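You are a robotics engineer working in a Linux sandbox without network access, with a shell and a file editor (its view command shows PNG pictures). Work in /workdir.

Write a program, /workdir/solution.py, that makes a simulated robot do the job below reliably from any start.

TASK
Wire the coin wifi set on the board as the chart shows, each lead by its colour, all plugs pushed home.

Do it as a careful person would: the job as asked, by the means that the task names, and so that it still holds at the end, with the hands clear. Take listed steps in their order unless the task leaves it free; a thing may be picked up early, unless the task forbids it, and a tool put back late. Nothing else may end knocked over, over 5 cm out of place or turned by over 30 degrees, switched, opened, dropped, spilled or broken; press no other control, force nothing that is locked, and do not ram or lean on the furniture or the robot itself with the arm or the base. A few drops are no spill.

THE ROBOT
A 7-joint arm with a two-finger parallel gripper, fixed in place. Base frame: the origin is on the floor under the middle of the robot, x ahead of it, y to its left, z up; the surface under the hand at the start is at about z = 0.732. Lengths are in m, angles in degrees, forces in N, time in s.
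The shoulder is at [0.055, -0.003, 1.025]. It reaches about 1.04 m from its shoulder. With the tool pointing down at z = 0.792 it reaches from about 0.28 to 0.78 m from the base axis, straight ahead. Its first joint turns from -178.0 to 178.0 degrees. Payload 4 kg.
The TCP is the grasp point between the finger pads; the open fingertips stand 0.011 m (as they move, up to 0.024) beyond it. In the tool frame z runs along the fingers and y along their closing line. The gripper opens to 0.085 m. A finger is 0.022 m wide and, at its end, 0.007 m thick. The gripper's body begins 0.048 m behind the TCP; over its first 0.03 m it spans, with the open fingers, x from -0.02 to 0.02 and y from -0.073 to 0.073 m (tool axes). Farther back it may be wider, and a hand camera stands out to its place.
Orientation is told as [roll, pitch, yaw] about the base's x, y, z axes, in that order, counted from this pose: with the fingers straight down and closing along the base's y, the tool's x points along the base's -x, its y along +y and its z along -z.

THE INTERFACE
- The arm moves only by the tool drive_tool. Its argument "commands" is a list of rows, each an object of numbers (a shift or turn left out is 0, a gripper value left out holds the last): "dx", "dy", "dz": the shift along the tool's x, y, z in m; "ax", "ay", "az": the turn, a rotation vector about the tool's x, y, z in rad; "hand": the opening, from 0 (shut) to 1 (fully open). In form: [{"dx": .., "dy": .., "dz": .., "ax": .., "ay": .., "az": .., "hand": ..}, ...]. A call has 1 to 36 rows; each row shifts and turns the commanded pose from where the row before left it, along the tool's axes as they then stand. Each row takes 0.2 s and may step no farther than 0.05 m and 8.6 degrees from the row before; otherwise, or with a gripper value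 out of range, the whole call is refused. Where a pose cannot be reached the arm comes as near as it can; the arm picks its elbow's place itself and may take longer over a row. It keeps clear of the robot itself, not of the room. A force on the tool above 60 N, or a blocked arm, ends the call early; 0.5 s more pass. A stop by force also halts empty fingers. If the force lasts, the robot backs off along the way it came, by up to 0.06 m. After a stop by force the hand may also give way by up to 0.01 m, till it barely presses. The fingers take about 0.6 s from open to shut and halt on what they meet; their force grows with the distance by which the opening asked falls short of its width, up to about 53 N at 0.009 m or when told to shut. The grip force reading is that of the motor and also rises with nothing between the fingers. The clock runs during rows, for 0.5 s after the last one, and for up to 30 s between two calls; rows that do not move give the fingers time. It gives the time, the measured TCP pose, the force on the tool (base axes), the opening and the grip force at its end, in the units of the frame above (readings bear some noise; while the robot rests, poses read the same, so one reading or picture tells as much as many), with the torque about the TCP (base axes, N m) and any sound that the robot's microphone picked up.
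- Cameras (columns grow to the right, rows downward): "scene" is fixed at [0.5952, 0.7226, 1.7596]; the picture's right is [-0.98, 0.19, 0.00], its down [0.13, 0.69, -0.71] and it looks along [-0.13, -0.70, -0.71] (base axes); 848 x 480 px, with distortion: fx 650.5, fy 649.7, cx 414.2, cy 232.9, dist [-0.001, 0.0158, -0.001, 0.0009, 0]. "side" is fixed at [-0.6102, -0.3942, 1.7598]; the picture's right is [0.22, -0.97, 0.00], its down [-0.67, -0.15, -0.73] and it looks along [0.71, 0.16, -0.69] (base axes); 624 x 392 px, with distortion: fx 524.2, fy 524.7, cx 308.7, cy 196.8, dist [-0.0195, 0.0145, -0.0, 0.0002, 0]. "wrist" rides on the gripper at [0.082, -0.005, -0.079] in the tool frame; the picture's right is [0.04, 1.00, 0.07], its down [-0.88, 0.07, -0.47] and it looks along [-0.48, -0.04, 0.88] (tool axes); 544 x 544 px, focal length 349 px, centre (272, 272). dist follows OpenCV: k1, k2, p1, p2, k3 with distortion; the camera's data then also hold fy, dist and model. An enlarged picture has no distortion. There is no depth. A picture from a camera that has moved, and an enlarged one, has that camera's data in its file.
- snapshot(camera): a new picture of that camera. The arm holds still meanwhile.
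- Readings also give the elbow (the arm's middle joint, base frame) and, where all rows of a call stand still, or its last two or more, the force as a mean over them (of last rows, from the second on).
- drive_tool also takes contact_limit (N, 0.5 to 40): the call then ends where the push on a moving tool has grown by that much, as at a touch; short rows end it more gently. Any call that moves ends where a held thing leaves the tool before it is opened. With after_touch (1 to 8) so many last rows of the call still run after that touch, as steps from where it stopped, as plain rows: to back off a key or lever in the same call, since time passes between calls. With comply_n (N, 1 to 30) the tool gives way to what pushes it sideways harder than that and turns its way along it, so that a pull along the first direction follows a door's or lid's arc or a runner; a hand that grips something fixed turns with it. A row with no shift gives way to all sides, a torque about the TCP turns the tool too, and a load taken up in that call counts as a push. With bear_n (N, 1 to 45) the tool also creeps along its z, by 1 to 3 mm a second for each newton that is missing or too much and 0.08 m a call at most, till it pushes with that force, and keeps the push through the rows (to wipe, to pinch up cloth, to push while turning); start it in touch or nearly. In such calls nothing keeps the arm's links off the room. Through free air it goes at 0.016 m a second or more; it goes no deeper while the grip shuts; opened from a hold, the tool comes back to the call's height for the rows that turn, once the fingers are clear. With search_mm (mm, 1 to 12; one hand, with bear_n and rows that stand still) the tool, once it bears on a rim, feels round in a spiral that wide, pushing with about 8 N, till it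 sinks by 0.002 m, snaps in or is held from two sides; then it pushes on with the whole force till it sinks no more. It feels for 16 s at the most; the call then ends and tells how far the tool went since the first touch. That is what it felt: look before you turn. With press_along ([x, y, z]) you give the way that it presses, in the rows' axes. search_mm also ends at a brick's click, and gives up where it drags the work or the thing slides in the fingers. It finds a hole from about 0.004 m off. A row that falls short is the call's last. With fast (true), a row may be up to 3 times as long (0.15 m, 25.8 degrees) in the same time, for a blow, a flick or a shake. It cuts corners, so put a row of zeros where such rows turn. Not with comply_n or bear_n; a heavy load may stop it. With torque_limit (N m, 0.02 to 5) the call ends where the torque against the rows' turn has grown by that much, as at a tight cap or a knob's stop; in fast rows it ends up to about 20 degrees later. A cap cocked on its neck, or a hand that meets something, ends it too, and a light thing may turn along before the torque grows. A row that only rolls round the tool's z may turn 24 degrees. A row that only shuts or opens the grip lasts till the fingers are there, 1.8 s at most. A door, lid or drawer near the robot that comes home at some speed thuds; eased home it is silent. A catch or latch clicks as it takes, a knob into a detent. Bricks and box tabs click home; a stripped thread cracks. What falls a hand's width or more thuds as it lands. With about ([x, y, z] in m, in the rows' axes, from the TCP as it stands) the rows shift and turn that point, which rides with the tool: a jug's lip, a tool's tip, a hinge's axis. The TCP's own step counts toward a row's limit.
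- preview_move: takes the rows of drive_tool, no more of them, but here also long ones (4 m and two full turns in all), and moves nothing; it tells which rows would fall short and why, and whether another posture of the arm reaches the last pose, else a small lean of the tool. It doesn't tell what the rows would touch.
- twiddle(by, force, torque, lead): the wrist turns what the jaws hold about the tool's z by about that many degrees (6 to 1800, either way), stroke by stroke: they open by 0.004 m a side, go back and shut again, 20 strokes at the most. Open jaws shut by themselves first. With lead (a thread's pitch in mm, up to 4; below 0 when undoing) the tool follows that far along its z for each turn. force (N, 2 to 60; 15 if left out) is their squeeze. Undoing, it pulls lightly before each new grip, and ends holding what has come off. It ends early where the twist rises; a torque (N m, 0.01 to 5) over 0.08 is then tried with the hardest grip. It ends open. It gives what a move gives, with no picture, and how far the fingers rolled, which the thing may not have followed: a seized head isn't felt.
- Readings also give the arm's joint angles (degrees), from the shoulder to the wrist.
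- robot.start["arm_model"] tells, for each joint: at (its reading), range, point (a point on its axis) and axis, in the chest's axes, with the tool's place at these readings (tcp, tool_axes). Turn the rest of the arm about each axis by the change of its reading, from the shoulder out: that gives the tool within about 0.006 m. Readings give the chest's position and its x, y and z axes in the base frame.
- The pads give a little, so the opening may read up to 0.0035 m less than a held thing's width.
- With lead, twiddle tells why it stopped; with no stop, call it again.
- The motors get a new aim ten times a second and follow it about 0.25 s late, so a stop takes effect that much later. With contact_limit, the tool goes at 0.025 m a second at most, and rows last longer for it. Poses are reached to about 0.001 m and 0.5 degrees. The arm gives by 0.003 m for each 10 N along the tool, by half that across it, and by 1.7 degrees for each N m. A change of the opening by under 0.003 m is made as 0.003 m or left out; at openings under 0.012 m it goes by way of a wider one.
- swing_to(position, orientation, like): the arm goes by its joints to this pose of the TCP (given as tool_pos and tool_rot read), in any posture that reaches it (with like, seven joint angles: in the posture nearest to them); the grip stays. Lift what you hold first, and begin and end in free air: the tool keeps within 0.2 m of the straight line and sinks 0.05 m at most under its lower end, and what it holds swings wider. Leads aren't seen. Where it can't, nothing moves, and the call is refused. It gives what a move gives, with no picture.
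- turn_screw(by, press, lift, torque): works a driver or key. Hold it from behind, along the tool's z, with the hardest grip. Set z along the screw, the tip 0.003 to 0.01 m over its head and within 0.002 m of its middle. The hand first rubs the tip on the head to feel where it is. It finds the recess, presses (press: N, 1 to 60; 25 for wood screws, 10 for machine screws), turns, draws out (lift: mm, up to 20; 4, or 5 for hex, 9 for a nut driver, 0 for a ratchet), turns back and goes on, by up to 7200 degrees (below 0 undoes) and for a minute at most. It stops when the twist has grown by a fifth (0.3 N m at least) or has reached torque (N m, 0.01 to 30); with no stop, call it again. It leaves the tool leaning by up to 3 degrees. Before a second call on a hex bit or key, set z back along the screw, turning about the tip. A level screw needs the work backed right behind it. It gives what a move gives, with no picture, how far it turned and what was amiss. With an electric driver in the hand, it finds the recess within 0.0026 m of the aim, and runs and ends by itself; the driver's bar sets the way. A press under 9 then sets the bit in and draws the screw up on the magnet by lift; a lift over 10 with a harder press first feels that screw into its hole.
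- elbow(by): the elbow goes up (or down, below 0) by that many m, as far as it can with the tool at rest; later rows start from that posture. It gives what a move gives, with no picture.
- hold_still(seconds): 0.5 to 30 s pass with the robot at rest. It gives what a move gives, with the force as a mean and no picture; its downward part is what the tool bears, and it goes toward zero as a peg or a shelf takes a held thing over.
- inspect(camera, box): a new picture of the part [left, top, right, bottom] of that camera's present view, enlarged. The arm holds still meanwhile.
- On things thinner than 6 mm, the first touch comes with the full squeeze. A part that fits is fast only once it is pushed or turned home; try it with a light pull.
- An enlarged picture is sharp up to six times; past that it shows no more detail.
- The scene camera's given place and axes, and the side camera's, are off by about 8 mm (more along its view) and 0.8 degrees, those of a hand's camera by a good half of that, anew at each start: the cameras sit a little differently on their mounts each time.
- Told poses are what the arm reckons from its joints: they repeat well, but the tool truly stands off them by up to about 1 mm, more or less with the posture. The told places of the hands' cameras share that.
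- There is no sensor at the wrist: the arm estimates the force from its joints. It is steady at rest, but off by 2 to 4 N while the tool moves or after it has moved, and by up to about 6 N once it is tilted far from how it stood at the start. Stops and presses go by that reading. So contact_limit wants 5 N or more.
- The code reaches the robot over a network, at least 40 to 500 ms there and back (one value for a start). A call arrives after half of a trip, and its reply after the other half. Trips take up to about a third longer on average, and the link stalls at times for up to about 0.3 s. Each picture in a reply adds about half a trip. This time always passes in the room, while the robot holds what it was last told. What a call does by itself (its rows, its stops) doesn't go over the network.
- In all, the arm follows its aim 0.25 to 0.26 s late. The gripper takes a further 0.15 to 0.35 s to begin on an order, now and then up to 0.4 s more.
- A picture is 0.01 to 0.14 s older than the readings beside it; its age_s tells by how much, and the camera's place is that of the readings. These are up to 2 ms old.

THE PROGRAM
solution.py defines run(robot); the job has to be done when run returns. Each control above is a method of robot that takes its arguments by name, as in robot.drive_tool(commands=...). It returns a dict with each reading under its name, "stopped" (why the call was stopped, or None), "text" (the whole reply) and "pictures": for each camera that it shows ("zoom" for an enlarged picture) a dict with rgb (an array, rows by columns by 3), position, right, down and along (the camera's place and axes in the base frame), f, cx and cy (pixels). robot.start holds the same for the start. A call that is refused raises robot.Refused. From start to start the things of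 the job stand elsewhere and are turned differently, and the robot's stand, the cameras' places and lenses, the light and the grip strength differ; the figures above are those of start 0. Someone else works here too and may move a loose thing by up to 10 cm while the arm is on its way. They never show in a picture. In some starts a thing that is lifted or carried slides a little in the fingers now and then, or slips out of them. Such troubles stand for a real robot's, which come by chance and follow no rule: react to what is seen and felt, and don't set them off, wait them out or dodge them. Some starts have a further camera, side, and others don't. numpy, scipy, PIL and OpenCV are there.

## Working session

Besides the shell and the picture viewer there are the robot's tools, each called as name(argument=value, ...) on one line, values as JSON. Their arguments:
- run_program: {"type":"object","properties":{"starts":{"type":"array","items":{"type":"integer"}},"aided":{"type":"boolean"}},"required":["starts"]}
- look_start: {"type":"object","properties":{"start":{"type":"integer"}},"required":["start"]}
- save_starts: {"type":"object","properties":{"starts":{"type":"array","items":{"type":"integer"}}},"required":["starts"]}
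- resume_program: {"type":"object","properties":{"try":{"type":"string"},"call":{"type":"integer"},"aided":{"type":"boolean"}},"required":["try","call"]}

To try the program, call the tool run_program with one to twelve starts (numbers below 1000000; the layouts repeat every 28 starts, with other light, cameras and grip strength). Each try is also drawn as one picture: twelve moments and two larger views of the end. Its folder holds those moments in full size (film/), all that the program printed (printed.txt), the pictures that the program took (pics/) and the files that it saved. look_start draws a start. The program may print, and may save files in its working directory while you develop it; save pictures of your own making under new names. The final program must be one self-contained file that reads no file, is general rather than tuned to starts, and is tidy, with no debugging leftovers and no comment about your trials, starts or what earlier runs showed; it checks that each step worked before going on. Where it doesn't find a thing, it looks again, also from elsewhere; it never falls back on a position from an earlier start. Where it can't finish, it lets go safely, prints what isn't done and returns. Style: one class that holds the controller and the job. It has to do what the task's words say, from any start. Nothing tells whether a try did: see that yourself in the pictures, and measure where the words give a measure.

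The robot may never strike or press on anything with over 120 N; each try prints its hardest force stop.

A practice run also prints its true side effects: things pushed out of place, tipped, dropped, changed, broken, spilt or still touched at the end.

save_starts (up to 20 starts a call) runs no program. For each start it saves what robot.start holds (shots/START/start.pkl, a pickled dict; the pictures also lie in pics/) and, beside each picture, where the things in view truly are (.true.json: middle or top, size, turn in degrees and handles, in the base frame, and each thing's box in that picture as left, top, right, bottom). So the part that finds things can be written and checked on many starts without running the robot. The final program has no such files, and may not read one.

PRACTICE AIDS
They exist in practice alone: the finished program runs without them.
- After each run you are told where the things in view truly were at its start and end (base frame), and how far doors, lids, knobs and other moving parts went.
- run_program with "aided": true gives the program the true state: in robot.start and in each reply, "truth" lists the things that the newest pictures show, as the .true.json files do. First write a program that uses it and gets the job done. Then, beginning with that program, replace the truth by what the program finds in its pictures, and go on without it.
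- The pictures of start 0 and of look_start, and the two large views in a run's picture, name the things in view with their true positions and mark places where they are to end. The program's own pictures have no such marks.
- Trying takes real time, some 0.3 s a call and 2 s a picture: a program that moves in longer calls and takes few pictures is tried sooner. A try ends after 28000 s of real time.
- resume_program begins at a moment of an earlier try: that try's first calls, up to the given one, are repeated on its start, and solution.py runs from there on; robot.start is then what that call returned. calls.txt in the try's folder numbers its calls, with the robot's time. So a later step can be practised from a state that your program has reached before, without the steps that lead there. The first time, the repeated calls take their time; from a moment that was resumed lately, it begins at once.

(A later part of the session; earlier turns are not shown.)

```bash
cd /workdir && cat parts/p6_job.py
```

```text
    # ------------------------------------------------------------------ handling a plug

    def rise(self):
        """Lifts the empty hand out of the leads, and slips off a cable that has caught on a finger."""
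        x, y, z = self.local(self.p)
        for lean, out in ((None, 0), (0, 0.13), (55, 0), (-25, 0.13), (60, -0.03)):
            if lean is not None:
                self.debug("hooked", lean)
                low = self.place(x, y - out / 4, max(z, 0.12))
                R = self.eased(low, turn(self.axes[:, 0], lean) @ self.upright(self.R), 0.015)[1]
                self.move(low, contact_limit=20)
                self.follow([(low, R), (low - out * self.axes[:, 1], R)], contact_limit=SNAG)
            if self.p[2] > self.origin[2] + 0.25 or self.move(np.r_[self.p[:2], self.origin[2] + 0.26], contact_limit=SNAG):
                return

    def descend(self, p, R, room):
        """Lowers the open fingers to a pose; close to the ground they feel for it."""
        if room < 0.003:
            self.move(p + 0.006 * unit(p - self.p), step=0.002, contact_limit=6)
            if self.p[2] > p[2] + 0.0035:
                raise Setback("something lies under the fingers")
            p = p * [1, 1, 0] + max(self.p[2] + 0.0006, p[2] - 0.001) * Z
        self.move(p, R, step=0.003)

    def pick(self, option):
        """Takes the plug; gives its middle and axes in the tool's frame."""
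        hold, plug = option.hold, option.plug
        self.tried.append((hold.p, hold.R))
        self.grip(hold.opening)
        if not self.travel(self.above(hold.p + 0.05 * hold.back), hold.R, option.rolls[0]):
            raise Setback("the hand can't be turned to the plug")
        if not (self.move(hold.p + 0.05 * hold.back, hold.R) and self.align(hold.p + 0.025 * hold.back, hold.R)):
            raise Setback("the plug is out of reach")
        view = self.picture(plug.middle, 0.07)
        seen = self.snap_outline([view], [self.tint(view, plug.colour)], plug, (2.5, 1.5, 0.8, 0.8),
                                 np.r_[1.5 - 1.4 * abs(plug.axes[2]), 0.003, 0.003, 0.003])
        self.debug("pre", view, seen, plug)
        if seen.fit < 0.3 or np.linalg.norm(seen.middle - plug.middle) > 0.004:
            raise Setback("the plug has moved")
        shift = hold.R[:, 1] * ((seen.middle - plug.middle) @ hold.R[:, 1])
        self.align(hold.p + shift + 0.006 * hold.back, hold.R)
        self.descend(hold.p + shift, hold.R, hold.room)
        held = Record(colour=plug.colour, kind=plug.kind, middle=(plug.middle - self.p) @ hold.R * [1, 0, 1], axes=hold.R.T @ plug.axes)
        self.grip(0.0)
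        self.debug("grip", hold, held)
        if abs(self.width - hold.gap) > 0.0012:
            self.grip(hold.opening)
            raise Setback("the plug is not properly in the fingers")
        return held

    def in_hand(self, held):
        """The held plug as the wrist camera now sees it, in the tool's frame."""
        plug = Record(colour=held.colour, kind=held.kind, middle=self.p + self.R @ held.middle, axes=self.R @ held.axes)
        view = self.picture(plug.middle, 0.07)
        view.width += 0.003
        plug = self.snap_outline([view], [self.tint(view, plug.colour)], plug, (4, 3, 2, 1.2, 0.8, 0.8),
                                 np.r_[1, 1, 1, 0.002 + 0.05 * abs(held.axes[1])])
        self.debug("hand", view, plug, held)
        return Record(colour=held.colour, kind=held.kind, middle=(plug.middle - self.p) @ self.R * [1, 0, 1],
                      axes=self.R.T @ plug.axes) if plug.fit > 0.3 else held

    def press(self, tip, rim):
        """Pushes the plug down, the harder the farther it is past the rim; tells whether it snapped home, and its level."""
        rest, heard, start = self.force[2], len(self.sounds), self.p
        depths, loads = [], []  # debug
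        for _ in range(16):
            depth, load = rim - (self.p + self.R @ tip)[2], self.force[2] - rest
            depths.append(depth), loads.append(load)  # debug
            limit = np.clip(12 + 8 * depth / MM, 10, 42)
            snapped = "snap" in self.sounds[heard:]
            if load > limit - 2:
                break
            self.move(self.p - min(0.002 if snapped else 0.004, (limit - load) / 2200) * Z)
            if snapped:
                break
        self.debug("press", depths, loads, self.p - start)
        for _ in range(5):
            if self.force[2] < rest + 5:
                break
            self.move(self.p + (self.force[2] - rest) / 2200 * Z, step=0.005)
        return "snap" in self.sounds[heard:], rim - depth

    def insert(self, held, option):
        """Pushes the held plug home, trying round the socket's middle if it meets the rim."""
        mouth = self.sockets[option.socket]
        tip = held.middle + (BODY / 2 + PLUGS[held.kind][5] * MM) * self.scale * held.axes[:, 0]
        upright = spin(np.cross(option.R @ held.axes[:, 0], -Z)) @ option.R
        ahead, rim = unit(upright[:, 2] * [1, 1, 0]), mouth[2]
        for along, across, twist in PECKS:
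            R = turn(Z, twist * (held.kind not in ROUND)) @ upright
            if not self.align(mouth + MM * ((along - 0.5) * ahead + across * np.cross(Z, ahead) + 3 * Z) - R @ tip, R):
                return False
            snapped, level = self.press(tip, rim)
            if snapped:
                return True
            rim = np.clip(level, rim, mouth[2] + 0.002)
            self.move(self.p + max(0.0, mouth[2] + 0.005 - (self.p + self.R @ tip)[2]) * Z, step=0.005)
            if self.width < option.hold.gap - 0.004:
                return False
        return False

    def carry(self, poses):
        """Follows the poses with a lead in the fingers; gives up when the lead keeps pulling."""
        for _ in range(2):
            if self.follow(poses, contact_limit=TUG):
                return True
            self.debug("tug")
            poses = poses[self.progress(poses):]
        return False

    def progress(self, poses):
        return int(np.argmin([np.linalg.norm(p - self.p) + 0.05 * np.linalg.norm(R - self.R) for p, R in poses]))

    def put_back(self, option):
        """Carries the plug back along its way and lays it down."""
        if self.width > option.hold.gap - 0.004 and self.carry(option.route[self.progress(option.route)::-1]):
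            self.move(option.hold.p + 0.004 * Z, step=0.005, contact_limit=6)
        self.grip(option.hold.opening + 0.004)

    def draw_out(self, colour, plug, socket, leads):
        """Takes a lead from above and lays its loose end on a free part of the table."""
        for pinch in self.pinches(colour, plug, leads)[:1]:
            if not plug or pinch.part.span > 0.035:
                self.refresh(leads, self.close_views(pinch.part.middle, pinch.part.axis), pinch.part.middle)
        edgewise = plug is not None and plug.kind not in ROUND and abs(plug.axes[2, 1]) > abs(plug.axes[2, 2])
        for pinch, goal in itertools.product(self.pinches(colour, plug, leads)[:8], self.free_places(colour, socket, leads, edgewise)[:3]):
            way = self.shift_way(pinch, goal, self.anchor(colour), plug is not None)
            if not self.can_follow(pinch.p, pinch.R, pinch.roll, way):
                continue
            self.tried.append((pinch.p, pinch.R))
            self.grip(pinch.opening)
            if self.travel(self.above(pinch.p), pinch.R, pinch.roll) and self.align(pinch.p + 0.02 * Z, pinch.R):
                if not self.move(pinch.p - 0.003 * Z, step=0.003, contact_limit=6):
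                    self.move(self.p + 0.5 * MM * Z)
                self.grip(0.0)
                self.debug("pinch", pinch, goal)
                if self.width > 0.0008:
                    self.shunned.append(goal.middle)
                    self.carry(way)
                self.grip(pinch.opening + 0.004)
            return

    def loose_plugs(self, colour, kinds):
        """Surveys ever more of the table for the lead's loose plugs; yields them with the points of all leads."""
        anchor = self.anchor(colour)
        areas = [(*self.extents.pop(colour), -0.14)] if colour in self.extents else []
        if anchor is None:
            areas += [(-0.33, 0.33, -0.14), (-0.33, 0.33, -0.03)]
        else:
            x, reach = self.local(anchor)[0], LENGTHS[colour] - 0.17
            areas += [(max(-0.33, x - reach), min(0.33, x + reach), y) for y in (-0.14, -0.02)]
        for low, high, y in areas:
            views, leads = self.survey(low, high, y)
            for other in CHART:
                if other not in self.extents and high - low > 0.6 and self.anchor(other) is None:
                    ends = self.spot_plugs(views, other, [SOCKETS[CHART[other][0]][2]], leads[other])[:2]
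                    if len(ends) == 2:
                        self.extents[other] = sorted(self.local(plug.middle)[0] for plug in ends)
            plugs = [plug for plug in self.spot_plugs(views, colour, kinds, leads[colour])
                     if anchor is None or 0.035 < np.linalg.norm(plug.middle - anchor - 0.02 * Z) < LENGTHS[colour] + 0.03]
            self.debug("survey", views, leads, plugs[:3])
            yield plugs[:3], {name: self.thin(points) for name, points in leads.items()}

    def sockets_for(self, plug):
        """The free sockets that a plug may go to, with the cost of leaving the order of work."""
        free = [socket for socket in CHART[plug.colour] if socket not in self.seated]
        return {socket: 2.0 * k for k, socket in enumerate(free) if SOCKETS[socket][2] == plug.kind}

    def promise(self, guess, leads):
        """What it will probably cost to go on with a roughly placed plug."""
        cost = 10 * max(0, 0.85 - guess.score) + sum(np.linalg.norm(guess.middle - spot) < 0.01 for spot in self.shunned)
        if self.anchor(guess.colour) is None:
            socket, extra = next(iter(self.sockets_for(guess).items()))
            cost += extra + self.burden(guess, leads) + self.effort(self.laid_flat(guess), socket, leads)
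        return cost

    def plan(self, colour, patience):
        """Finds a loose plug of the lead and a way to bring it to a socket; shifts the lead if there is none."""
        free = [socket for socket in CHART[colour] if socket not in self.seated]
        kinds, awkward, surveys = sorted({SOCKETS[socket][2] for socket in free}), [], []
        for guesses, leads in self.loose_plugs(colour, kinds):
            surveys.append(leads)
            for guess in sorted(guesses, key=lambda guess: self.promise(guess, leads)):
                if len(awkward) == len(free) or any(np.linalg.norm(guess.middle - plug.middle) < 0.02 for plug in awkward):
                    continue
                self.shunned.append(guess.middle)
                views = self.close_views(guess.middle, guess.axis)
                plug = self.fit_plug(views, guess, kinds)
                self.debug("measure", views, plug)
                if plug.fit < 0.4:
                    continue
                self.refresh(leads, views, plug.middle)
                for socket, extra in self.sockets_for(plug).items():
                    options = self.options(plug, socket, leads)
                    option = self.choose([option for option in options if option.cost + extra < patience], leads)
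                    self.debug("plan", plug, socket, leads, options, option)
                    if option:
                        return option
                awkward.append(plug)
            if awkward:
                self.draw_out(colour, awkward[0], next(iter(self.sockets_for(awkward[0]))), leads)
                raise Setback("its plug did not lie so that it could be taken")
        self.draw_out(colour, None, free[0], max(surveys, key=lambda leads: len(leads[colour])))
        raise Setback("its loose plug was not to be seen")

    def connect(self, colour, patience):
        """Brings one more plug of this lead home."""
        option = self.plan(colour, patience)
        held = self.pick(option)
        arrived = self.carry(option.route)
        if self.width < option.hold.gap - 0.004:
            self.grip(0.025)
            raise Setback("the plug slipped out of the fingers")
        if not (arrived and self.insert(self.in_hand(held), option)):
            self.put_back(option)
            raise Setback("the plug did not go in" if arrived else "the lead was caught on the way")
        self.seated.add(option.socket)
        self.tried, self.shunned = [], []
        self.grip(option.hold.gap + 0.009)
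        self.move(self.p - 0.06 * self.R[:, 2], contact_limit=SNAG)
        tail = self.tail_places(colour, option.socket, option.swerve)[0]
        self.extents[colour] = (0.7 * tail.x + 0.3 * self.local(self.sockets[option.socket])[0],) * 2

    # ------------------------------------------------------------------ the job

    def check_sockets(self):
        """Looks at every plug that was pushed home, and strikes off those that no longer are."""
        views = {name: [] for name in DEVICES}
        for pair in zip(list(DEVICES)[::2], list(DEVICES)[1::2]):
            x, used = np.mean([DEVICES[name][0] for name in pair]) * MM, {socket.split()[0] for socket in self.seated} & set(pair)
            for side, back in ((-0.15, 0.06), (0, 0.2), (0.15, 0.06)) if used else ():
                self.look(self.place(x, -0.01, 0.055), self.place(x + side, -back, 0.36))
                for name in used:
                    views[name].append(self.picture(self.place(DEVICES[name][0] * MM, -0.01, 0.06), 0.14))
        self.debug("check", views)
        for colour, sockets in CHART.items():
            for socket in self.seated & set(sockets):
                if not (self.stands_in(views[socket.split()[0]], colour, socket)
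                        or self.stands_in(self.close_views(self.sockets[socket] + 0.015 * Z, self.axes[:, 1]), colour, socket)):
                    print(f"The {colour} plug has come out of {socket}.")
                    self.seated.remove(socket)
                    self.extents.pop(colour, None)
        self.sounds = ""

    def missing(self):
        return [(colour, socket) for colour, sockets in CHART.items() for socket in sockets if socket not in self.seated]

    def wire(self):
        """Goes through the chart. A lead that keeps failing waits till the others have had their turn."""
        setbacks = dict.fromkeys(SOCKETS, 0)
        while self.missing() and sum(setbacks.values()) < 60:
            colour, socket = min(self.missing(), key=lambda item: sum(setbacks[name] for name in CHART[item[0]]) // 8)
            try:
                self.connect(colour, min(3 + setbacks[socket], 7))
                self.rise()
                self.debug("seated", colour)
                if "pop" in self.sounds or not self.missing():
                    self.check_sockets()
            except (Setback, self.robot.Refused) as reason:
                print(f"The {colour} lead: {reason}.")
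                setbacks[socket] += 1
                self.rise()
                self.debug("setback", colour, reason)
                if "pop" in self.sounds:
                    self.check_sockets()

    def work(self):
        if not self.find_board():
            print("Not done: the board was not found.")
            return
        self.wire()
        for colour, socket in self.missing():
            print(f"Not done: the {colour} lead is not in {socket}.")


def run(robot):
    Wiring(robot).work()
```

```bash
cd /workdir && cat parts/p5_plan.py
```

```text
    # ------------------------------------------------------------------ planning

    def relief(self, points, ends=(-0.415, 0.45)):
        """The height of everything rigid under these points; the ground behind and beside the board counts as taken."""
        x, y, _ = self.local(points).T
        beside = np.maximum(np.clip(3 * (y - 0.085), 0, 0.3), 0.11 * ((x < ends[0]) | (x > ends[1])))
        height = np.maximum(self.floor(points), self.origin[2] + beside)
        for socket in self.seated:
            near = np.linalg.norm(points[:, :2] - self.sockets[socket][:2], axis=1) < 0.013
            height[near] = self.sockets[socket][2] + BODY + BOOT + 0.005
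        return height

    def hand_points(self, opening):
        """Points on the surface of the fingers, and of the rest of the hand."""
        groups = [], []
        for box in self.hand_boxes(opening):
            finger = box[2, 1] > 0
            lines = [np.linspace(low, high, 2 + int((high - low) / (0.008 if finger else 0.02))) for low, high in box]
            grid = np.array(list(itertools.product(*lines)))
            groups[not finger].append(grid[(grid[..., None] == box).any((1, 2))])
        return [np.vstack(group) for group in groups]

    def clutter(self, p, R, opening, points, back=Z):
        """What it costs that the hand meets these points of leads on the last of its way to a pose."""
        boxes = np.vstack([self.hand_boxes(opening), [[(-0.011, 0.011), (-opening / 2, opening / 2), (-0.03, 0.0235)]]])
        boxes += np.outer([1.5, 0, 1.5], [-MM, MM])
        inside = np.zeros((len(points), len(boxes)), bool)
        for rise in (0, 0.01, 0.025):
            local = ((points - p - rise * back) @ R)[:, None]
            inside |= ((local > boxes[..., 0]) & (local < boxes[..., 1])).all(-1)
        fingers = boxes[:, 2, 1] > 0
        return 4 * np.tanh(inside[:, fingers].any(1).sum() / 20) + min(1, inside[:, ~fingers].any(1).sum() / 200)

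    def strain(self, p, R, roll, rest):
        """What a pose costs for nearness to the arm's limits and to rigid things; infinite if it is barred."""
        (joints, _), reach = self.postures(p, R)
        points = p + rest @ R.T
        room = (points[:, 2] - self.relief(points)).min()
        if not 0.255 < reach < 0.728 or joints[5] > 118 or room < 0.004:
            return np.inf
        excess = np.array([(0.32 - reach) / 0.05, (reach - 0.69) / 0.04, (joints[5] - 100) / 18, (0.016 - room) / 0.015,
                           (abs(roll) - 120) / 90])
        return (np.maximum(excess, 0) ** 2).sum()

    def rolls(self, p, R):
        roll = self.roll(p, R)[1]
        return [value for value in (roll, roll - 360 * np.sign(roll)) if abs(value) < 200]

    def above(self, p):
        return np.r_[p[:2], max(self.origin[2] + CLEAR, p[2] + 0.05)]

    def repeat(self, p, R):
        """What it costs that grips like this one have failed."""
        return sum(0.5 + (np.abs(R - R0).max() < 0.2) for p0, R0 in self.tried if np.linalg.norm(p - p0) < 0.02)

    def girth(self, plug, line):
        """The size of a plug's body along a line across it."""
        width, thickness, radius = np.array(PLUGS[plug.kind][:3]) * MM * self.scale
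        return abs(line @ plug.axes[:, 1:]) @ [width - 2 * radius, thickness - 2 * radius] + 2 * radius

    def holds(self, plug):
        """The ways to take a plug by the rear of its body, with the tool at a slant to it."""
        axis, level = plug.axis, unit(np.cross(Z, plug.axis))
        lines = [plug.axes[:, 1], plug.axes[:, 2]] + [turn(axis, angle) @ level for angle in range(-75, 91, 15)]
        for k, line in enumerate(lines):
            if abs(line[2]) > 0.7 or any(abs(line @ other) > (0.9 if plug.kind in ROUND else 0.98) for other in lines[:2 if k > 1 else 0]):
                continue
            skew = 0.0 if plug.kind in ROUND else np.degrees(np.arccos(min(1, abs(line @ plug.axes[:, 1]))))
            cost = np.interp(skew, (0, 15, 50, 55, 76, 90), (0, 0.7, 0.7, 1.5, 1.5, 0)) + line[2] ** 2
            for side, slant, way in itertools.product((1, -1), np.radians(np.arange(30, 76, 5)), (1, -1)):
                up = side * np.cross(axis, line)
                z, ahead = axis * np.cos(slant) - up * np.sin(slant), axis * np.sin(slant) + up * np.cos(slant)
                if z[2] < -0.45:
                    heel = plug.middle + axis * (BODY * self.scale / 2 - 0.003 - 0.022 * np.sin(slant))
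                    heel -= up * (self.girth(plug, up) / 2 - MM)
                    R = np.stack([np.cross(way * line, z), way * line, z], 1)
                    yield Record(p=heel + 0.011 * ahead - 0.0235 * z, R=R, up=up, gap=self.girth(plug, line),
                                 back=unit(Z - line * line[2]) if abs(axis[2]) < 0.6 else -z,
                                 cost=cost + ((np.degrees(slant) - 45) / 35) ** 2 + 0.6 * (R[:, 0] @ axis > 0))

    def swerves(self, plug, hold):
        """The bearings, from the front, at which the hand can stand to the socket while the plug fits it."""
        if plug.kind in ROUND:
            return range(-50, 51, 25)
        angle = -np.degrees(np.arctan2(plug.axes[:, 1] @ hold.up, plug.axes[:, 1] @ np.cross(plug.axis, hold.up)))
        return [value for value in (angle - 180, angle, angle + 180) if abs(value) <= 100]

    def seat(self, plug, hold, socket, swerve):
        """The tool's pose with the held plug home, the tool leaning back toward the robot and swerved about the socket."""
        up = -turn(Z, swerve) @ self.axes[:, 1]
        change = np.stack([-Z, up, np.cross(-Z, up)], 1) @ np.stack([plug.axis, hold.up, np.cross(plug.axis, hold.up)])
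        return self.sockets[socket] + BODY * self.scale / 2 * Z + change @ (hold.p - plug.middle), change @ hold.R

    def anchor(self, colour):
        """The mouth of the socket that already holds one end of the lead."""
        return next((self.sockets[socket] for socket in CHART[colour] if socket in self.seated), None)

    def neighbours(self, plug, leads):
        """The points of leads round a plug, without those that the plug itself gives."""
        kept = []
        for colour, points in leads.items():
            own, offsets = colour == plug.colour, points - plug.middle
            spine = np.linspace(-0.036 if own else -0.012, 0.024, 16)[:, None] * plug.axis
            apart = np.linalg.norm((offsets[:, None] - spine) * [1, 1, 0.3], axis=-1).min(1)
            least = 0.014 if own else PLUGS[plug.kind][0] * MM / 2 + (2 * MM if colour == "white" else -MM)
            reach = np.where(points[:, 2] > self.origin[2] + 0.02, 0.2, 0.05)
            kept.append(points[(apart > least) & (np.linalg.norm(offsets, axis=1) < reach)])
        return np.vstack(kept)

    def burden(self, plug, leads):
        """What it costs that other leads cross the cable close behind a plug, where they would ride on it."""
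        others = np.vstack([points for colour, points in leads.items() if colour != plug.colour])
        own = leads[plug.colour][(leads[plug.colour] - plug.middle) @ plug.axis < -BODY / 2]
        crossed = own[cKDTree(others).query_ball_point(own, 0.008, return_length=True) > 8]
        return 2 * (1 - np.linalg.norm(crossed - plug.middle, axis=1).min(initial=0.09) / 0.09)

    def tail_places(self, colour, socket, swerve):
        """Where the lead's other end can be laid, beside the hand's way to the socket; the better place first."""
        (x, y, _), reach, places = self.local(self.sockets[socket]), LENGTHS[colour] - 0.02, []
        onward = sum(self.local(self.sockets[other])[0] - x for other in CHART[colour])
        for side in (1, -1):
            angle = np.radians(max(35, (55 if reach < 0.25 else 45) + side * swerve))
            u, v = x + side * reach * np.sin(angle), max(-0.23, y - reach * np.cos(angle))
            cost = 0.4 * (side * onward < 0) + 10 * max(0, abs(u) - 0.35) + 20 * max(0, v + 0.12)
            places.append(Record(side=side, x=np.clip(u, -0.35, 0.35), y=min(v, -0.12), cost=cost))
        return sorted(places, key=lambda place: place.cost)

    def options(self, plug, socket, leads):
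        """All pairs of a hold and a seat that seem free and within reach, the best first."""
        near, anchor, mouth = self.neighbours(plug, leads), self.anchor(plug.colour), self.sockets[socket]
        others = np.vstack([points for colour, points in leads.items() if colour != plug.colour])
        others = others[(others[:, 2] > self.origin[2] + 0.02) & (np.linalg.norm(others - mouth, axis=1) < 0.16)]
        rest, fingers, found = self.hand_points(0.025)[1], self.hand_points(0.0)[0], []
        for hold in sorted(self.holds(plug), key=lambda hold: hold.cost):
            bound = min([7] + [option.cost for option in found]) + 1.5
            starts = [(self.strain(hold.p, hold.R, roll, rest), roll) for roll in self.rolls(hold.p, hold.R)]
            if hold.cost + starts[0][0] > bound:
                continue
            openings = []
            for margin, cost in ((0.009, 0.0), (0.005, 0.3)):
                spread = (hold.gap + margin) / 2 * Y
                tips = hold.p + np.vstack([fingers[fingers[:, 1] >= 0] + spread, fingers[fingers[:, 1] <= 0] - spread]) @ hold.R.T
                room = (tips[:, 2] - self.relief(tips, (-1, 1))).min()
                if room > -2.5 * MM:
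                    cost += self.clutter(hold.p, hold.R, hold.gap + margin, near, hold.back) + max(0, -MM - room) / MM
                    openings.append((cost, hold.gap + margin, room))
            hold.clutter, hold.opening, hold.room = min(openings, default=(np.inf, 0, 0))
            for swerve in self.swerves(plug, hold):
                p, R = self.seat(plug, hold, socket, swerve)
                shared = hold.cost + hold.clutter + self.repeat(hold.p, hold.R) + (swerve / 100) ** 2
                if anchor is None:
                    shared += self.tail_places(plug.colour, socket, swerve)[0].cost
                else:
                    shared += max(0, unit(R[:2, 2]) @ unit((mouth - anchor)[:2])) ** 2
                if shared > bound:
                    continue
                shared += 0.3 * self.clutter(p, R, hold.gap, others, -R[:, 2])
                for (start, roll0), roll1 in itertools.product(starts, self.rolls(p, R)):
                    cost = shared + start + self.strain(p, R, roll1, rest) + ((roll1 - roll0) / 260) ** 2
                    if cost < bound:
                        found.append(Record(plug=plug, socket=socket, hold=hold, p=p, R=R, rolls=(roll0, roll1), swerve=swerve, cost=cost))
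        return sorted(found, key=lambda option: option.cost)

    def effort(self, plug, socket, leads):
        return min([8] + [option.cost for option in self.options(plug, socket, leads)])

    def eased(self, p, R, margin=0.05):
        """A pose in free air, with the tool leaned as far as needed for the wrist to be within reach."""
        outward = unit((p - self.shoulder) * [1, 1, 0])
        for _ in range(50):
            (joints, _), reach = self.postures(p, R)
            if 0.26 + margin < reach < 0.735 - margin and joints[5] < 120 - 300 * margin:
                break
            R = turn(unit(np.cross(Z + (outward if reach <= 0.26 + margin else -outward), R[:, 2])), 2) @ R
        return p, R

    def first_ways(self, option, hover, leads):
        """Stops that hang a lead clear of the others, lay its tail aside and bring the plug in low from the front."""
        hold, plug, (roll0, roll1) = option.hold, option.plug, option.rolls
        length, start = LENGTHS[plug.colour], self.local(plug.middle)[0]
        middle = np.clip(np.median(np.r_[self.local(leads[plug.colour])[:, 0], start]), start - length / 2, start + length / 2)
        hang = self.place(np.clip(middle, -0.3, 0.3), -0.18, min(length + 0.06, 0.39))
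        entry = hover - 0.06 * self.axes[:, 1], option.R, roll1
        for tail in self.tail_places(plug.colour, option.socket, option.swerve):
            twist = 70 * tail.side + option.swerve
            lay = self.eased(self.place(tail.x - 0.07 * tail.side, tail.y - 0.02, min(length + 0.01, 0.39)),
                             turn(Z, -twist) @ self.upright(option.R))
            for R in (turn(unit(np.cross(plug.axis, Z)), 15) @ hold.R, self.upright(hold.R, 0.6)) if tail.cost < 1.5 else ():
                yield [self.stop(*self.eased(hang, R), roll0), self.stop(*lay, roll1 - twist), entry]
        yield [self.stop(hover - 0.14 * self.axes[:, 1] + 0.04 * Z, self.upright(option.R, 0.5), roll1), entry]

    def second_ways(self, option, hover):
        """Stops that bring a lead's second plug round the front and down from above, so that the slack falls behind."""
        colour, mouth, roll = option.plug.colour, self.sockets[option.socket], option.rolls[1]
        span = np.linalg.norm(mouth - self.anchor(colour))
        rise = np.sqrt(np.clip((LENGTHS[colour] - 0.07 - 0.02 * len(self.tried)) ** 2 - span ** 2, 0.02 ** 2, 0.13 ** 2))
        for tilt in (turn(self.axes[:, 0], -28 + abs(option.swerve) / 9), np.eye(3)):
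            over = hover + (tilt - np.eye(3)) @ (option.p - mouth) + rise * Z
            front = self.place(self.local(mouth)[0], -0.13, 0.06 + 0.4 * rise)
            yield [self.stop(*self.eased(p, tilt @ option.R), roll) for p in (front, over)]

    def cleared(self, poses, points):
        """The poses, kept within reach and lifted wherever these points of the tool would come near something rigid."""
        poses = [self.eased(p, R, 0.015) for p, R in poses]
        lifts = np.array([max(0, (self.relief(q) - q[:, 2]).max() + 0.005) for q in (p + points @ R.T for p, R in poses)])
        apart = abs(np.subtract.outer(np.arange(len(poses)), np.arange(len(poses))))
        return [(p + lift * Z, R) for (p, R), lift in zip(poses, (lifts - 0.012 * np.maximum(apart - 1, 0)).max(1))]

    def can_follow(self, p, R, roll, onward):
        """Whether the arm can come down to this pose from where it is, and go on through the others."""
        return self.reachable(self.route([self.here(), (self.above(p), R, roll)]) + [(p, R)] * 5 + onward)

    def choose(self, options, leads):
        """The best option whose whole way the arm can follow."""
        for _ in range(min(8, len(options))):
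            option = min(options, key=lambda option: option.cost)
            hold, plug, length = option.hold, option.plug, PLUGS[option.plug.kind][5] * MM
            tip = (plug.middle + (BODY / 2 + length) * self.scale * plug.axis - hold.p) @ hold.R
            points = np.vstack(self.hand_points(hold.gap + 0.006) + [tip + 0.008 * np.array([X, Y, -X, -Y]) @ option.R])
            lift, hover = (hold.p + 0.03 * hold.back, hold.R, option.rolls[0]), option.p + (length + 0.008) * Z
            for stops in self.first_ways(option, hover, leads) if self.anchor(plug.colour) is None else self.second_ways(option, hover):
                poses = self.route([lift] + stops + [(hover, option.R, option.rolls[1])], 0.02, 7)
                option.route = self.cleared([lift[:2]] + poses, points) + [(hover, option.R)]
                if self.can_follow(hold.p, hold.R, option.rolls[0], option.route + [(option.p - 0.004 * Z, option.R)]):
                    return option
            options = [other for other in options if other is not option]
            for other in options:
                other.cost += 0.6 * (np.abs(np.subtract(other.rolls, option.rolls)).max() < 35)
        return None

    def free_places(self, colour, socket, leads, edgewise):
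        """Where a loose plug of this lead would lie well to be taken to the socket; the best place first."""
        anchor, places = self.anchor(colour), []
        for angle in (-65, -45, -22, 0, 22, 45, 65):
            axis = -turn(Z, angle) @ self.axes[:, 1]
            if anchor is None:
                middle = self.place(0.7 * self.local(self.sockets[socket])[0] + angle / 400, -0.13, 0) + 0.07 * axis
            else:
                x, y, z = self.local(anchor)
                middle = self.place(x, y, 0) + axis * min(LENGTHS[colour] - 0.01 - z, (0.21 + y) / np.cos(np.radians(angle)))
            plug = self.laid_flat(Record(colour=colour, kind=SOCKETS[socket][2], middle=middle, axis=axis))
            x, y, _ = self.local(middle)
            plug.cost = 20 * max(0, y + 0.14) + 40 * max(0, abs(x) - 0.33)
            for roll in (0, 90 * edgewise):
                plug.axes, plug.middle = plug.axes @ turn(X, roll), plug.middle + roll / 45 * MM * Z
                plug.cost += self.effort(plug, socket, {**leads, colour: np.zeros((0, 3))}) / 2
            plug.cost += sum(np.linalg.norm(middle - spot) < 0.04 for spot in self.shunned)
            places.append(plug)
        return sorted(places, key=lambda plug: plug.cost)

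    def stretches(self, colour, plug, own):
        """Places to take a lead by: near its loose plug if that is known, else far from its fixed end."""
        anchor, tree = self.anchor(colour), cKDTree(own)
        if plug:
            axis = unit(plug.axis * [1, 1, 0])
            yield Record(middle=plug.middle, axis=axis, span=0, cost=0.3, size=self.girth(plug, np.cross(Z, axis)))
            yield Record(middle=plug.middle - 0.026 * plug.axis, axis=axis, span=0.026, cost=0.2, size=0.005)
        for seed in own[np.unique(np.round(own / 0.012), axis=0, return_index=True)[1]]:
            middle = own[tree.query_ball_point(seed, 0.008)].mean(0)
            stretch = own[tree.query_ball_point(middle, 0.016), :2] - middle[:2]
            spread, directions = np.linalg.eigh(stretch.T @ stretch / len(stretch))
            onward = plug.middle - middle if plug else middle - (np.median(own, 0) if anchor is None else anchor)
            span = np.linalg.norm(onward)
            if spread[0] < 0.003 ** 2 and spread[1] > 0.006 ** 2 and 0.03 < span < LENGTHS[colour]:
                yield Record(middle=middle, axis=np.r_[directions[:, 1], 0] * np.copysign(1, directions[:, 1] @ onward[:2]), size=CABLE,
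                             span=span, cost=abs(span - 0.035) / 0.03 if plug else (LENGTHS[colour] - span) / 0.05)

    def pinches(self, colour, plug, leads):
        """Ways to take a lead from above in order to shift it, the best first."""
        found = []
        for part in sorted(self.stretches(colour, plug, leads[colour]), key=lambda part: part.cost)[:30]:
            opening = part.size + 0.011
            fingers, rest = self.hand_points(opening)
            near = self.neighbours(Record(colour=colour, kind="jack", middle=part.middle, axis=part.axis), leads)
            for way, (lean, tilt) in itertools.product((1, -1), ((0, 0), (-25, 0), (25, 0), (0, -20), (0, 20))):
                line = way * turn(part.axis, tilt) @ np.cross(Z, part.axis)
                z = turn(line, lean) @ turn(part.axis, tilt) @ -Z
                p, R = part.middle - 0.012 * z, np.stack([np.cross(line, z), line, z], 1)
                tips = p + fingers @ R.T
                lift = max(0, (self.relief(tips) - tips[:, 2]).max())
                if lift < 0.0125:
                    p, roll = p + lift * Z, self.roll(p, R)[1]
                    cost = part.cost + abs(lean + tilt) / 40 + self.strain(p, R, roll, rest) + self.clutter(p, R, opening, near)
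                    found.append(Record(cost=cost + (roll / 200) ** 2 + self.repeat(p, R), part=part, p=p, R=R, roll=roll, opening=opening))
        return sorted((pinch for pinch in found if np.isfinite(pinch.cost)), key=lambda pinch: pinch.cost)

    def shift_way(self, pinch, goal, anchor, known):
        """Poses that lay a pinched lead so that its loose plug comes near the goal."""
        part = pinch.part
        end = goal.middle - goal.axis * (min(part.span, 0.06) if known else 0.03)
        if anchor is not None:
            reach = LENGTHS[goal.colour] - 0.03 - part.span if known else part.span + 0.02
            end -= goal.axis * max(0, np.linalg.norm((end - anchor)[:2]) - max(reach, 0.07))
        yaw = (heading(goal.axis) - heading(part.axis) + 180) % 360 - 180
        drift = heading(pinch.p - self.shoulder) - heading(end - self.shoulder)
        roll = np.clip(pinch.roll + drift + np.clip(yaw, -100, 100), -140, 140)
        R = turn(Z, roll - drift - pinch.roll) @ self.upright(pinch.R)
        _, y, z = self.local(pinch.p)
        level = self.origin[2] + max(0.2 if anchor is None else 0.16 if y > -0.075 else 0.08, z + 0.02)
        stops = [(np.r_[pinch.p[:2], level], pinch.R, pinch.roll)]
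        stops += [(np.r_[end[:2], min(level, self.origin[2] + height)], R, roll) for height in (0.11, 0.04)]
        return self.cleared([stops[0][:2]] + self.route(stops, 0.02, 7), np.vstack(self.hand_points(0.025)))
```

```bash
cd /workdir && cat parts/p4_leads.py
```

```text
    # ------------------------------------------------------------------ finding leads

    @staticmethod
    def hand_boxes(width):
        """Boxes in the tool's frame that hold the fingers, the gripper, its cameras and the wrist."""
        half = width / MM / 2
        boxes = [((-x, x), sorted((side * half, side * (half + y))), z) for side in (1, -1) for x, y, z in
                 ((11, 6.5, (13.5, 23.5)), (11, 13, (-12, 13.5)), (19, 24, (-30, -12)), (19, 42, (-48, -30)))]
        boxes += [((-20, 20), (-70, 70), (-78, -48)), ((-40, 40), (-60, 60), (-100, -78)),
                  ((-44, 44), (-44, 44), (-310, -100)), ((68, 112), (-23, 13), (-115, -75)),
                  ((-60, -33), (-20, 20), (-135, -85)), ((40, 80), (-46, 46), (-175, -125))]
        return np.array(boxes) * MM

    def board_boxes(self):
        """Boxes in the board's frame: the six devices, then the plate."""
        boxes = [((x - w * self.scale / 2, x + w * self.scale / 2), (-d * self.scale / 2, d * self.scale / 2),
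                  (0, h * self.scale)) for x, w, d, h in DEVICES.values()]
        return np.array(boxes + [((-365, 395), (-72, 72), (0, 14))]) * MM

    def outline(self, view, boxes, origin, axes):
        mask = np.zeros(view.rgb.shape[:2], np.uint8)
        for box in boxes:
            corners = origin + np.array(list(itertools.product(*box))) @ axes.T
            if ((corners - view.eye) @ view.axes[:, 2]).min() > 0.01:
                cv2.fillConvexPoly(mask, cv2.convexHull(self.project(view, corners).astype(np.int32)), 1)
        return mask > 0

    def local(self, points):
        return (points - self.origin) @ self.axes

    def paint(self, view):
        """Gives the view a layer for each lead: 200 on the lead, 100 off it, 0 where it could not be told."""
        rgb = cv2.GaussianBlur(view.rgb.astype(np.float32), (0, 0), 0.7)
        hue, saturation, value = cv2.split(cv2.cvtColor(rgb, cv2.COLOR_RGB2HSV))
        per_mm = MM * view.f / (view.eye[2] - self.origin[2])
        coarse = cv2.resize(view.rgb, None, fx=0.4 / per_mm, fy=0.4 / per_mm, interpolation=cv2.INTER_AREA)
        ground = cv2.resize(cv2.medianBlur(coarse, 19), rgb.shape[1::-1]).astype(np.float32)
        hand = self.outline(view, self.hand_boxes(view.width)[:9] + [-MM, MM], view.p, view.R)
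        boxes = self.board_boxes() + [-1.5 * MM, 1.5 * MM]
        frames = [self.local(mouth)[:, None] + np.outer([13, 11.5, 0], [-MM, MM]) for mouth in self.sockets.values()]
        devices, controller, pale, plate = (self.outline(view, part, self.origin, self.axes) for part in (
            boxes[:6], boxes[2:3], frames + [boxes[0], boxes[4], boxes[5]], boxes[6:] + [-3 * MM, 3 * MM]))
        plate &= ~devices & ~hand
        timber = np.percentile(rgb[plate], 70, axis=0) if plate.any() else np.zeros(3)
        glare = (value > 248) & (hue > 25) & (hue < 70) & (saturation > 0.12)

        def widen(image, size):
            return cv2.dilate(image, np.ones((int(size * per_mm) | 1,) * 2, np.uint8))

        def stands_out(fits, level, base, on_plate):
            lift = level - np.maximum(base, np.where(plate, on_plate, -20))
            peak = widen(lift * fits, 9)
            return fits & (peak > 40) & (lift > 0.42 * peak)

        masks, clear = {}, {colour: ~hand for colour in CHART}
        printed = np.histogram2d(*self.project(view, self.labels).T[::-1], [np.arange(n + 1) - 0.5 for n in hue.shape])[0]
        pale |= (widen(printed, 3.5) > 0) | (~devices & (ground.min(-1) > np.maximum(0.84 * ground.max(-1), 130)))
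        clear["white"] &= ~pale
        clear["blue"] &= ~controller
        fits = clear["white"] & (saturation < 0.27) & (rgb[..., 0] > 1.1 * np.minimum(ground[..., 0], 215))
        masks["white"] = stands_out(fits, rgb.min(-1), ground.min(-1), timber.min())
        for colour, (low, high, vivid, mix) in HUES.items():
            fits = clear[colour] & ((hue - low) % 360 < high - low) & (saturation > vivid) & (saturation * value > 30) & ~glare
            masks[colour] = stands_out(fits, rgb @ np.float32(mix), widen(ground @ np.float32(mix), 40 * (high < 90)), timber @ mix)
        gaps = [cv2.distanceTransform((~masks[colour]).astype(np.uint8), cv2.DIST_L2, 3) for colour in ("orange", "yellow")]
        glare &= (np.minimum(*gaps) < 7 * per_mm) & (np.abs(rgb - ground).max(-1) > 35)
        masks["orange"] |= glare & (gaps[0] < gaps[1])
        masks["yellow"] |= glare & (gaps[0] >= gaps[1])
        view.layers = {colour: (100 * masks[colour] + 100 * clear[colour]).astype(np.uint8) for colour in CHART}
        return view

    def join(self, tiles):
        """One painted view from several enlarged parts of the same sight."""
        view = Record(**vars(tiles[0]))
        size = int(1.6 * self.frame_size)
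        view.f, view.centre, view.tiles = 1.6 * self.focal, np.full(2, size / 2), tiles
        warps = [np.c_[np.eye(2) * view.f / tile.f, view.centre - tile.centre * view.f / tile.f] for tile in tiles]
        view.layers = {colour: np.max([cv2.warpAffine(tile.layers.pop(colour), warp, (size, size))
                                       for tile, warp in zip(tiles, warps)], 0) for colour in CHART}
        return view

    def shows(self, view, colour, points):
        """Whether the points have the lead's colour in a view, and whether they can be seen there."""
        values = self.sample(view.layers[colour], self.project(view, points))[0] * np.float32(0.01)
        return np.maximum(values - 1, 0), np.minimum(values, 1)

    def floor(self, points):
        """The height of the table, plate or device under these points."""
        flat, boxes = self.local(points)[..., None, :2], self.board_boxes()
        over = ((flat > boxes[:, :2, 0]) & (flat < boxes[:, :2, 1])).all(-1)
        return self.origin[2] + (over * boxes[:, 2, 1]).max(-1)

    def trace(self, views, colour):
        """Points in space that have the lead's colour in all views that show them."""
        found, loose = [np.zeros((0, 3))], self.anchor(colour) is None
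        ceiling = ([-0.17, -0.1], [0.03, 0.09]) if loose else ([-0.28, -0.14, 0.07, 0.16], [0.035, 0.18, 0.18, 0.08])
        for view in views:
            stride = max(1, int(1.8 * MM * view.f / (view.eye[2] - self.origin[2])))
            pixels = np.argwhere(view.layers[colour][::stride, ::stride] > 150)[:, ::-1] * stride
            rays = self.rays(view, pixels)[:, None]
            levels = self.origin[2] + np.arange(1.5 * MM, max(ceiling[1]), 2 * MM)[:, None]
            points = (view.eye + rays * (levels - view.eye[2]) / rays[..., 2:]).reshape(-1, 3)
            x, y, z = self.local(points).T
            points = points[(x > -0.41) & (x < 0.5) & (y > -0.42) & (y < 0.16) & (z < np.interp(y, *ceiling))]
            if len(points):
                hits, sights = np.sum([self.shows(other, colour, points) for other in views], 0)
                found.append(points[(hits > 1.5) & (hits > 0.8 * sights)])
        points = np.unique(np.round(np.vstack(found) / (1.5 * MM)), axis=0) * 1.5 * MM
        return points[points[:, 2] > self.floor(points)]

    def thin(self, points):
        """Fewer points of a lead, without the false ones that stand over its lying parts."""
        height = points[:, 2] - self.floor(points)
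        lying = cKDTree(points[height < 0.003, :2]).query(points[:, :2])[0] < 0.002
        return np.unique(np.round(points[~lying | (height < 0.005) | (height > 0.035)] / 0.003), axis=0) * 0.003

    def plug_score(self, views, colour, kind, middles, axes):
        """How much the lead's colour looks like a plug's body with a cable behind it and nothing round it."""
        width, thickness, _, _, _, tip = PLUGS[kind]
        inner, outer = 0.17 * (width + thickness), width / 2 + 3.2
        front = 14.5 + (tip if colour == "white" else 0)
        marks = np.array([(t, s, 0.09 if s else 0.02) for t in (-9, -4.5, 0, 4.5, 9) for s in (-inner, 0, inner)]
                         + [(t, 0, 0.1) for t in (-14, -18, -22, -26)]
                         + [(t, s, -0.06) for t in (-8, 0, 8) for s in (-outer, outer)]
                         + [(t, s, -0.06) for t in (-15, -21) for s in (-5, 5)]
                         + [(t, s, -0.07) for t in (front, front + 4) for s in (-inner, 0, inner)])
        total = weight = 0
        for view in views:
            across = unit(np.cross(axes, middles - view.eye))
            points = middles[..., None, :] + MM * (marks[:, :1] * axes[..., None, :] + marks[:, 1:2] * across[..., None, :])
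            hits, sights = self.shows(view, colour, points)
            shown = sights.mean(-1) > 0.7
            total, weight = total + shown * (hits @ marks[:, 2]), weight + shown
        return total / np.maximum(weight, 2.2) / 1.4

    def spot_plugs(self, views, colour, kinds, points):
        """The loose plugs of a lead, the most plug-like first."""
        points = points[points[:, 2] < self.floor(points) + 0.06]
        if len(points) == 0:
            return []
        bulk = cKDTree(points).query_ball_point(points, 5 * MM, return_length=True)
        directions = np.array([turn(Z, yaw) @ turn(Y, dip) @ X for dip in range(-40, 81, 20) for yaw in range(0, 360, 12)])
        random, plugs = np.random.default_rng(0), []
        while bulk.max() > 45 and len(plugs) < 14:
            seed = points[bulk.argmax()]
            bulk[np.linalg.norm(points - seed, axis=1) < 0.016] = 0
            for kind in kinds:
                axes = np.repeat(directions, 5, 0)
                middles = seed + axes * np.resize([-8, -4, 0, 4, 8], len(axes))[:, None] * MM
                for spread in (1.0, 0.7, 0.45, 0.3, 0.0):
                    aloft = middles[:, 2] - self.floor(middles) - 0.017 * abs(axes[:, 2])
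                    score = self.plug_score(views, colour, kind, middles, axes) - 0.05 * abs(axes[:, 2])
                    score -= np.interp(aloft, (-0.02, 0, 0.006, 0.046), (0.8, 0, 0, 0.08))
                    best = np.repeat(np.argsort(-score)[:12], 25)
                    middles = middles[best] + random.normal(0, 2.2 * MM * spread, (len(best), 3))
                    axes = unit(axes[best] + random.normal(0, 0.13 * spread, (len(best), 3)))
                plugs.append(Record(colour=colour, kind=kind, middle=middles.mean(0), axis=unit(axes.mean(0)), score=score.max()))
        plugs.sort(key=lambda plug: -plug.score)
        return [plug for i, plug in enumerate(plugs)
                if plug.score > 0.45 and all(np.linalg.norm(plug.middle - other.middle) > 0.02 for other in plugs[:i])]

    @staticmethod
    def plug_parts(kind):
        """Corner points of body, boot, cable and tip in a plug's frame: x to the tip, y along its width."""
        width, thickness, radius, tip_width, tip_thickness, tip = np.array(PLUGS[kind]) * MM
        angles = np.radians(np.arange(9, 360, 18))
        circle = np.c_[np.cos(angles), np.sin(angles)]

        def ring(x, w, t, r):
            return np.c_[np.full(len(circle), x), np.sign(circle) * [w / 2 - r, t / 2 - r] + r * circle]

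        ease = 0.3 * MM if width == thickness else radius
        body = [ring(end * (BODY / 2 - ease * (1 - s)), width - 2 * ease * (1 - c), thickness - 2 * ease * (1 - c),
                     radius - ease * (1 - c)) for end in (1, -1) for s, c in ((0, 1), (0.707, 0.707), (1, 0))]
        rounds = [ring(-BODY / 2 - x, d, d, d / 2) for x, d in ((0, 7.2 * MM), (BOOT, 5.3 * MM), (BOOT - MM, CABLE), (2 * BOOT, CABLE))]
        nose = [ring(BODY / 2 + x, tip_width, tip_thickness, tip_width / 2 if width == thickness else 0) for x in (0, tip)]
        return [np.vstack(part) for part in (body, rounds[:2], rounds[2:], nose)]

    def silhouette(self, view, plug):
        """Points along the outline of a plug's coloured parts in a view, with their outward directions."""
        parts = [plug.middle + self.scale * part @ plug.axes.T for part in self.shapes[plug.kind]]
        pixels = [self.project(view, part).astype(np.float32) for part in parts]
        hulls = [cv2.convexHull(part, returnPoints=False)[:, 0] for part in pixels]
        tip_hides = plug.colour == "white" or plug.axes[:, 0] @ (plug.middle - view.eye) < 0
        points, normals = [], []
        for k, others in ((0, [1, 2, 3] if tip_hides else [1, 2]), (1, [0, 2])):
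            loop = parts[k][np.r_[hulls[k], hulls[k][0]]]
            edges = np.diff(loop, axis=0)
            outward = np.cross(edges, unit(loop[1:] - view.eye))
            lengths = np.r_[0, np.cumsum(np.linalg.norm(outward, axis=1))]
            where = np.interp(np.arange(0, lengths[-1] - 1e-5, 0.8 * MM), lengths, np.arange(len(lengths)))
            index = where.astype(int)
            spots = loop[index] + (where - index)[:, None] * edges[index]
            shown, flat = np.ones(len(spots), bool), self.project(view, spots)[:, None]
            for corners in (pixels[j][hulls[j]] for j in others):
                sides, spokes = np.roll(corners, -1, 0) - corners, flat - corners
                shown &= (sides[:, 0] * spokes[..., 1] - sides[:, 1] * spokes[..., 0]).min(1) < 0
            points.append(spots[shown])
            normals.append(unit(outward[index[shown]]))
        return np.vstack(points), np.vstack(normals)

    def tint(self, view, colour):
        """An image that is high on the lead's colour, in light and in shade."""
        rgb = cv2.GaussianBlur(view.rgb.astype(np.float32), (0, 0), 1.2)
        rgb[self.outline(view, self.hand_boxes(view.width)[:9], view.p, view.R)] = np.nan
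        if colour == "white":
            return np.log(rgb.min(-1) + 25) / 3
        return rgb @ np.float32(HUES[colour][3]) / (rgb.max(-1) + 40)

    def snap_outline(self, views, tints, plug, reaches, slack):
        """Moves a plug's model onto the edges in the pictures; slack tells how far each of its six values may go."""
        plug, moved = Record(**vars(plug)), np.zeros(6)
        for reach in reaches:
            offsets, effects, gaps, strengths = np.arange(-reach - 0.3, reach + 0.31, 0.1), [], [], []
            for view, tint in zip(views, tints):
                points, normals = self.silhouette(view, plug)
                profile, inside = self.sample(tint, self.project(view, points[:, None] + MM * offsets[:, None] * normals[:, None]))
                shown = (inside & ~np.isnan(profile))[:, abs(offsets) < 0.55].all(1)
                points, normals = points[shown], normals[shown]
                fall = np.nan_to_num((profile[:, :-6] - profile[:, 6:]) * inside[:, 6:])[shown]
                best = (fall * (1 - 0.4 * (offsets[3:-3] / reach) ** 2)).argmax(1)
                arm, normals = (points - plug.middle) @ plug.axes / MM, normals @ plug.axes
                effects.append(np.c_[normals, np.cross(arm, normals)])
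                gaps.append(offsets[3 + best])
                strengths.append(np.clip(fall[np.arange(len(best)), best] / 0.2, 0, 1))
            effect, gap, strength = np.vstack(effects), np.concatenate(gaps), np.concatenate(strengths)
            step = np.zeros(6)
            for _ in range(5):
                weight = strength / (1 + ((gap - effect @ step) / (0.2 * reach)) ** 2)
                step = np.linalg.solve(effect.T * weight @ effect + np.diag(slack ** -2), effect.T @ (weight * gap) - moved / slack ** 2)
            moved += step
            plug.middle, plug.axes = plug.middle + plug.axes @ step[:3] * MM, plug.axes @ spin(step[3:])
        plug.axis, plug.fit = plug.axes[:, 0], np.sum(strength / (1 + ((gap - effect @ step) / 0.25) ** 2)) / max(len(gap), 12)
        return plug

    def fit_plug(self, views, guess, kinds):
        """The plug's exact pose and kind, from enlarged pictures."""
        tints, across = [self.tint(view, guess.colour) for view in views], unit(np.cross(Z, guess.axis))
        level, fits = np.stack([guess.axis, across, np.cross(guess.axis, across)], 1), []
        for kind in kinds:
            for roll in (0,) if kind in ROUND else (0, 30, 60, 90, -60, -30):
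                plug = Record(colour=guess.colour, kind=kind, middle=guess.middle, axes=level @ turn(X, roll))
                fits.append(self.snap_outline(views, tints, plug, (4, 3, 2, 1.2, 0.8, 0.8), np.array([9, 9, 9, 0.3, 0.5, 0.5])))
        return max(fits, key=lambda plug: plug.fit + 0.03 * abs(plug.axes[2, 2]))

    def laid_flat(self, plug):
        """A roughly placed plug as it most likely lies: on its broad side, and level if it is near to that."""
        plug, rest = Record(**vars(plug)), self.floor(plug.middle) + PLUGS[plug.kind][1] * MM * self.scale / 2
        if abs(plug.axis[2]) < 0.3 and plug.middle[2] < rest + 0.003:
            plug.axis = unit(plug.axis * [1, 1, 0])
        plug.middle = np.r_[plug.middle[:2], max(plug.middle[2], rest + 0.015 * abs(plug.axis[2]))]
        across = unit(np.cross(Z, plug.axis))
        plug.axes = np.stack([plug.axis, across, np.cross(plug.axis, across)], 1)
        return plug

    def survey(self, low, high, y):
        """Pictures of a stretch of the table from several sides, and the points of every lead in it."""
        stops = np.linspace(low - 0.15, high + 0.15, 3 + 2 * int((high - low) / 0.3))
        if abs(self.local(self.p)[0] - stops[-1]) < abs(self.local(self.p)[0] - stops[0]):
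            stops = stops[::-1]
        views = []
        for k, stop in enumerate(stops):
            x = np.clip(stop, min(low + 0.12, (low + high) / 2), max(high - 0.12, (low + high) / 2))
            target = self.place(x, y, 0)
            eye = self.place(np.clip(stop, x - 0.15, x + 0.15), min(y + 0.15, 0.08) - 0.18 * (k % 2 == 0), 0.42)
            self.look(target, eye, 0.7 * (heading(self.axes[:, 1]) - heading(target - self.shoulder)))
            views.append(self.join([self.paint(self.picture(self.place(x + side, y, 0), 0.38)) for side in (-0.12, 0.12)]))
        return views, {colour: self.trace(views, colour) for colour in CHART}

    def close_views(self, middle, axis):
        """Enlarged pictures, from three sides, of a plug or a stretch of cable."""
        across = unit(np.cross(Z, axis))
        along = np.cross(across, Z) * np.copysign(1, np.cross(across, Z) @ (self.place(0, -0.2, 0) - middle))
        across *= np.copysign(1, across @ (self.p - middle))
        views = []
        for side in (0.11 * across - 0.02 * along, 0.09 * along, -0.11 * across - 0.02 * along):
            self.look(middle, middle + side + 0.3 * Z)
            views.append(self.paint(self.picture(middle, 0.11)))
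        return views

    def refresh(self, leads, views, middle):
        """Replaces the leads' points round a place by those that close views of it give."""
        for colour, points in leads.items():
            close = self.thin(self.trace(views, colour))
            leads[colour] = np.vstack([points[np.linalg.norm(points - middle, axis=1) > 0.04],
                                       close[np.linalg.norm(close - middle, axis=1) <= 0.04]])

    def stands_in(self, views, colour, socket):
        """Whether the pictures show a plug of this colour standing home in the socket."""
        home = Record(colour=colour, kind=SOCKETS[socket][2], middle=self.sockets[socket] + BODY * self.scale / 2 * Z,
                      axes=np.stack([-Z, self.axes[:, 0], -self.axes[:, 1]], 1))
        gain, least = (3, 0.19) if colour == "white" else (1, 0.12)
        seen = self.snap_outline(views, [gain * self.tint(view, colour) for view in views], home, (3, 2, 1.2, 0.8, 0.8),
                                 np.array([2, 1, 1, 0.02, 0.02, 0.02]))
        self.debug("stands", socket, seen, home)
        return seen.fit > least and np.linalg.norm(seen.middle - home.middle) < 0.003
```

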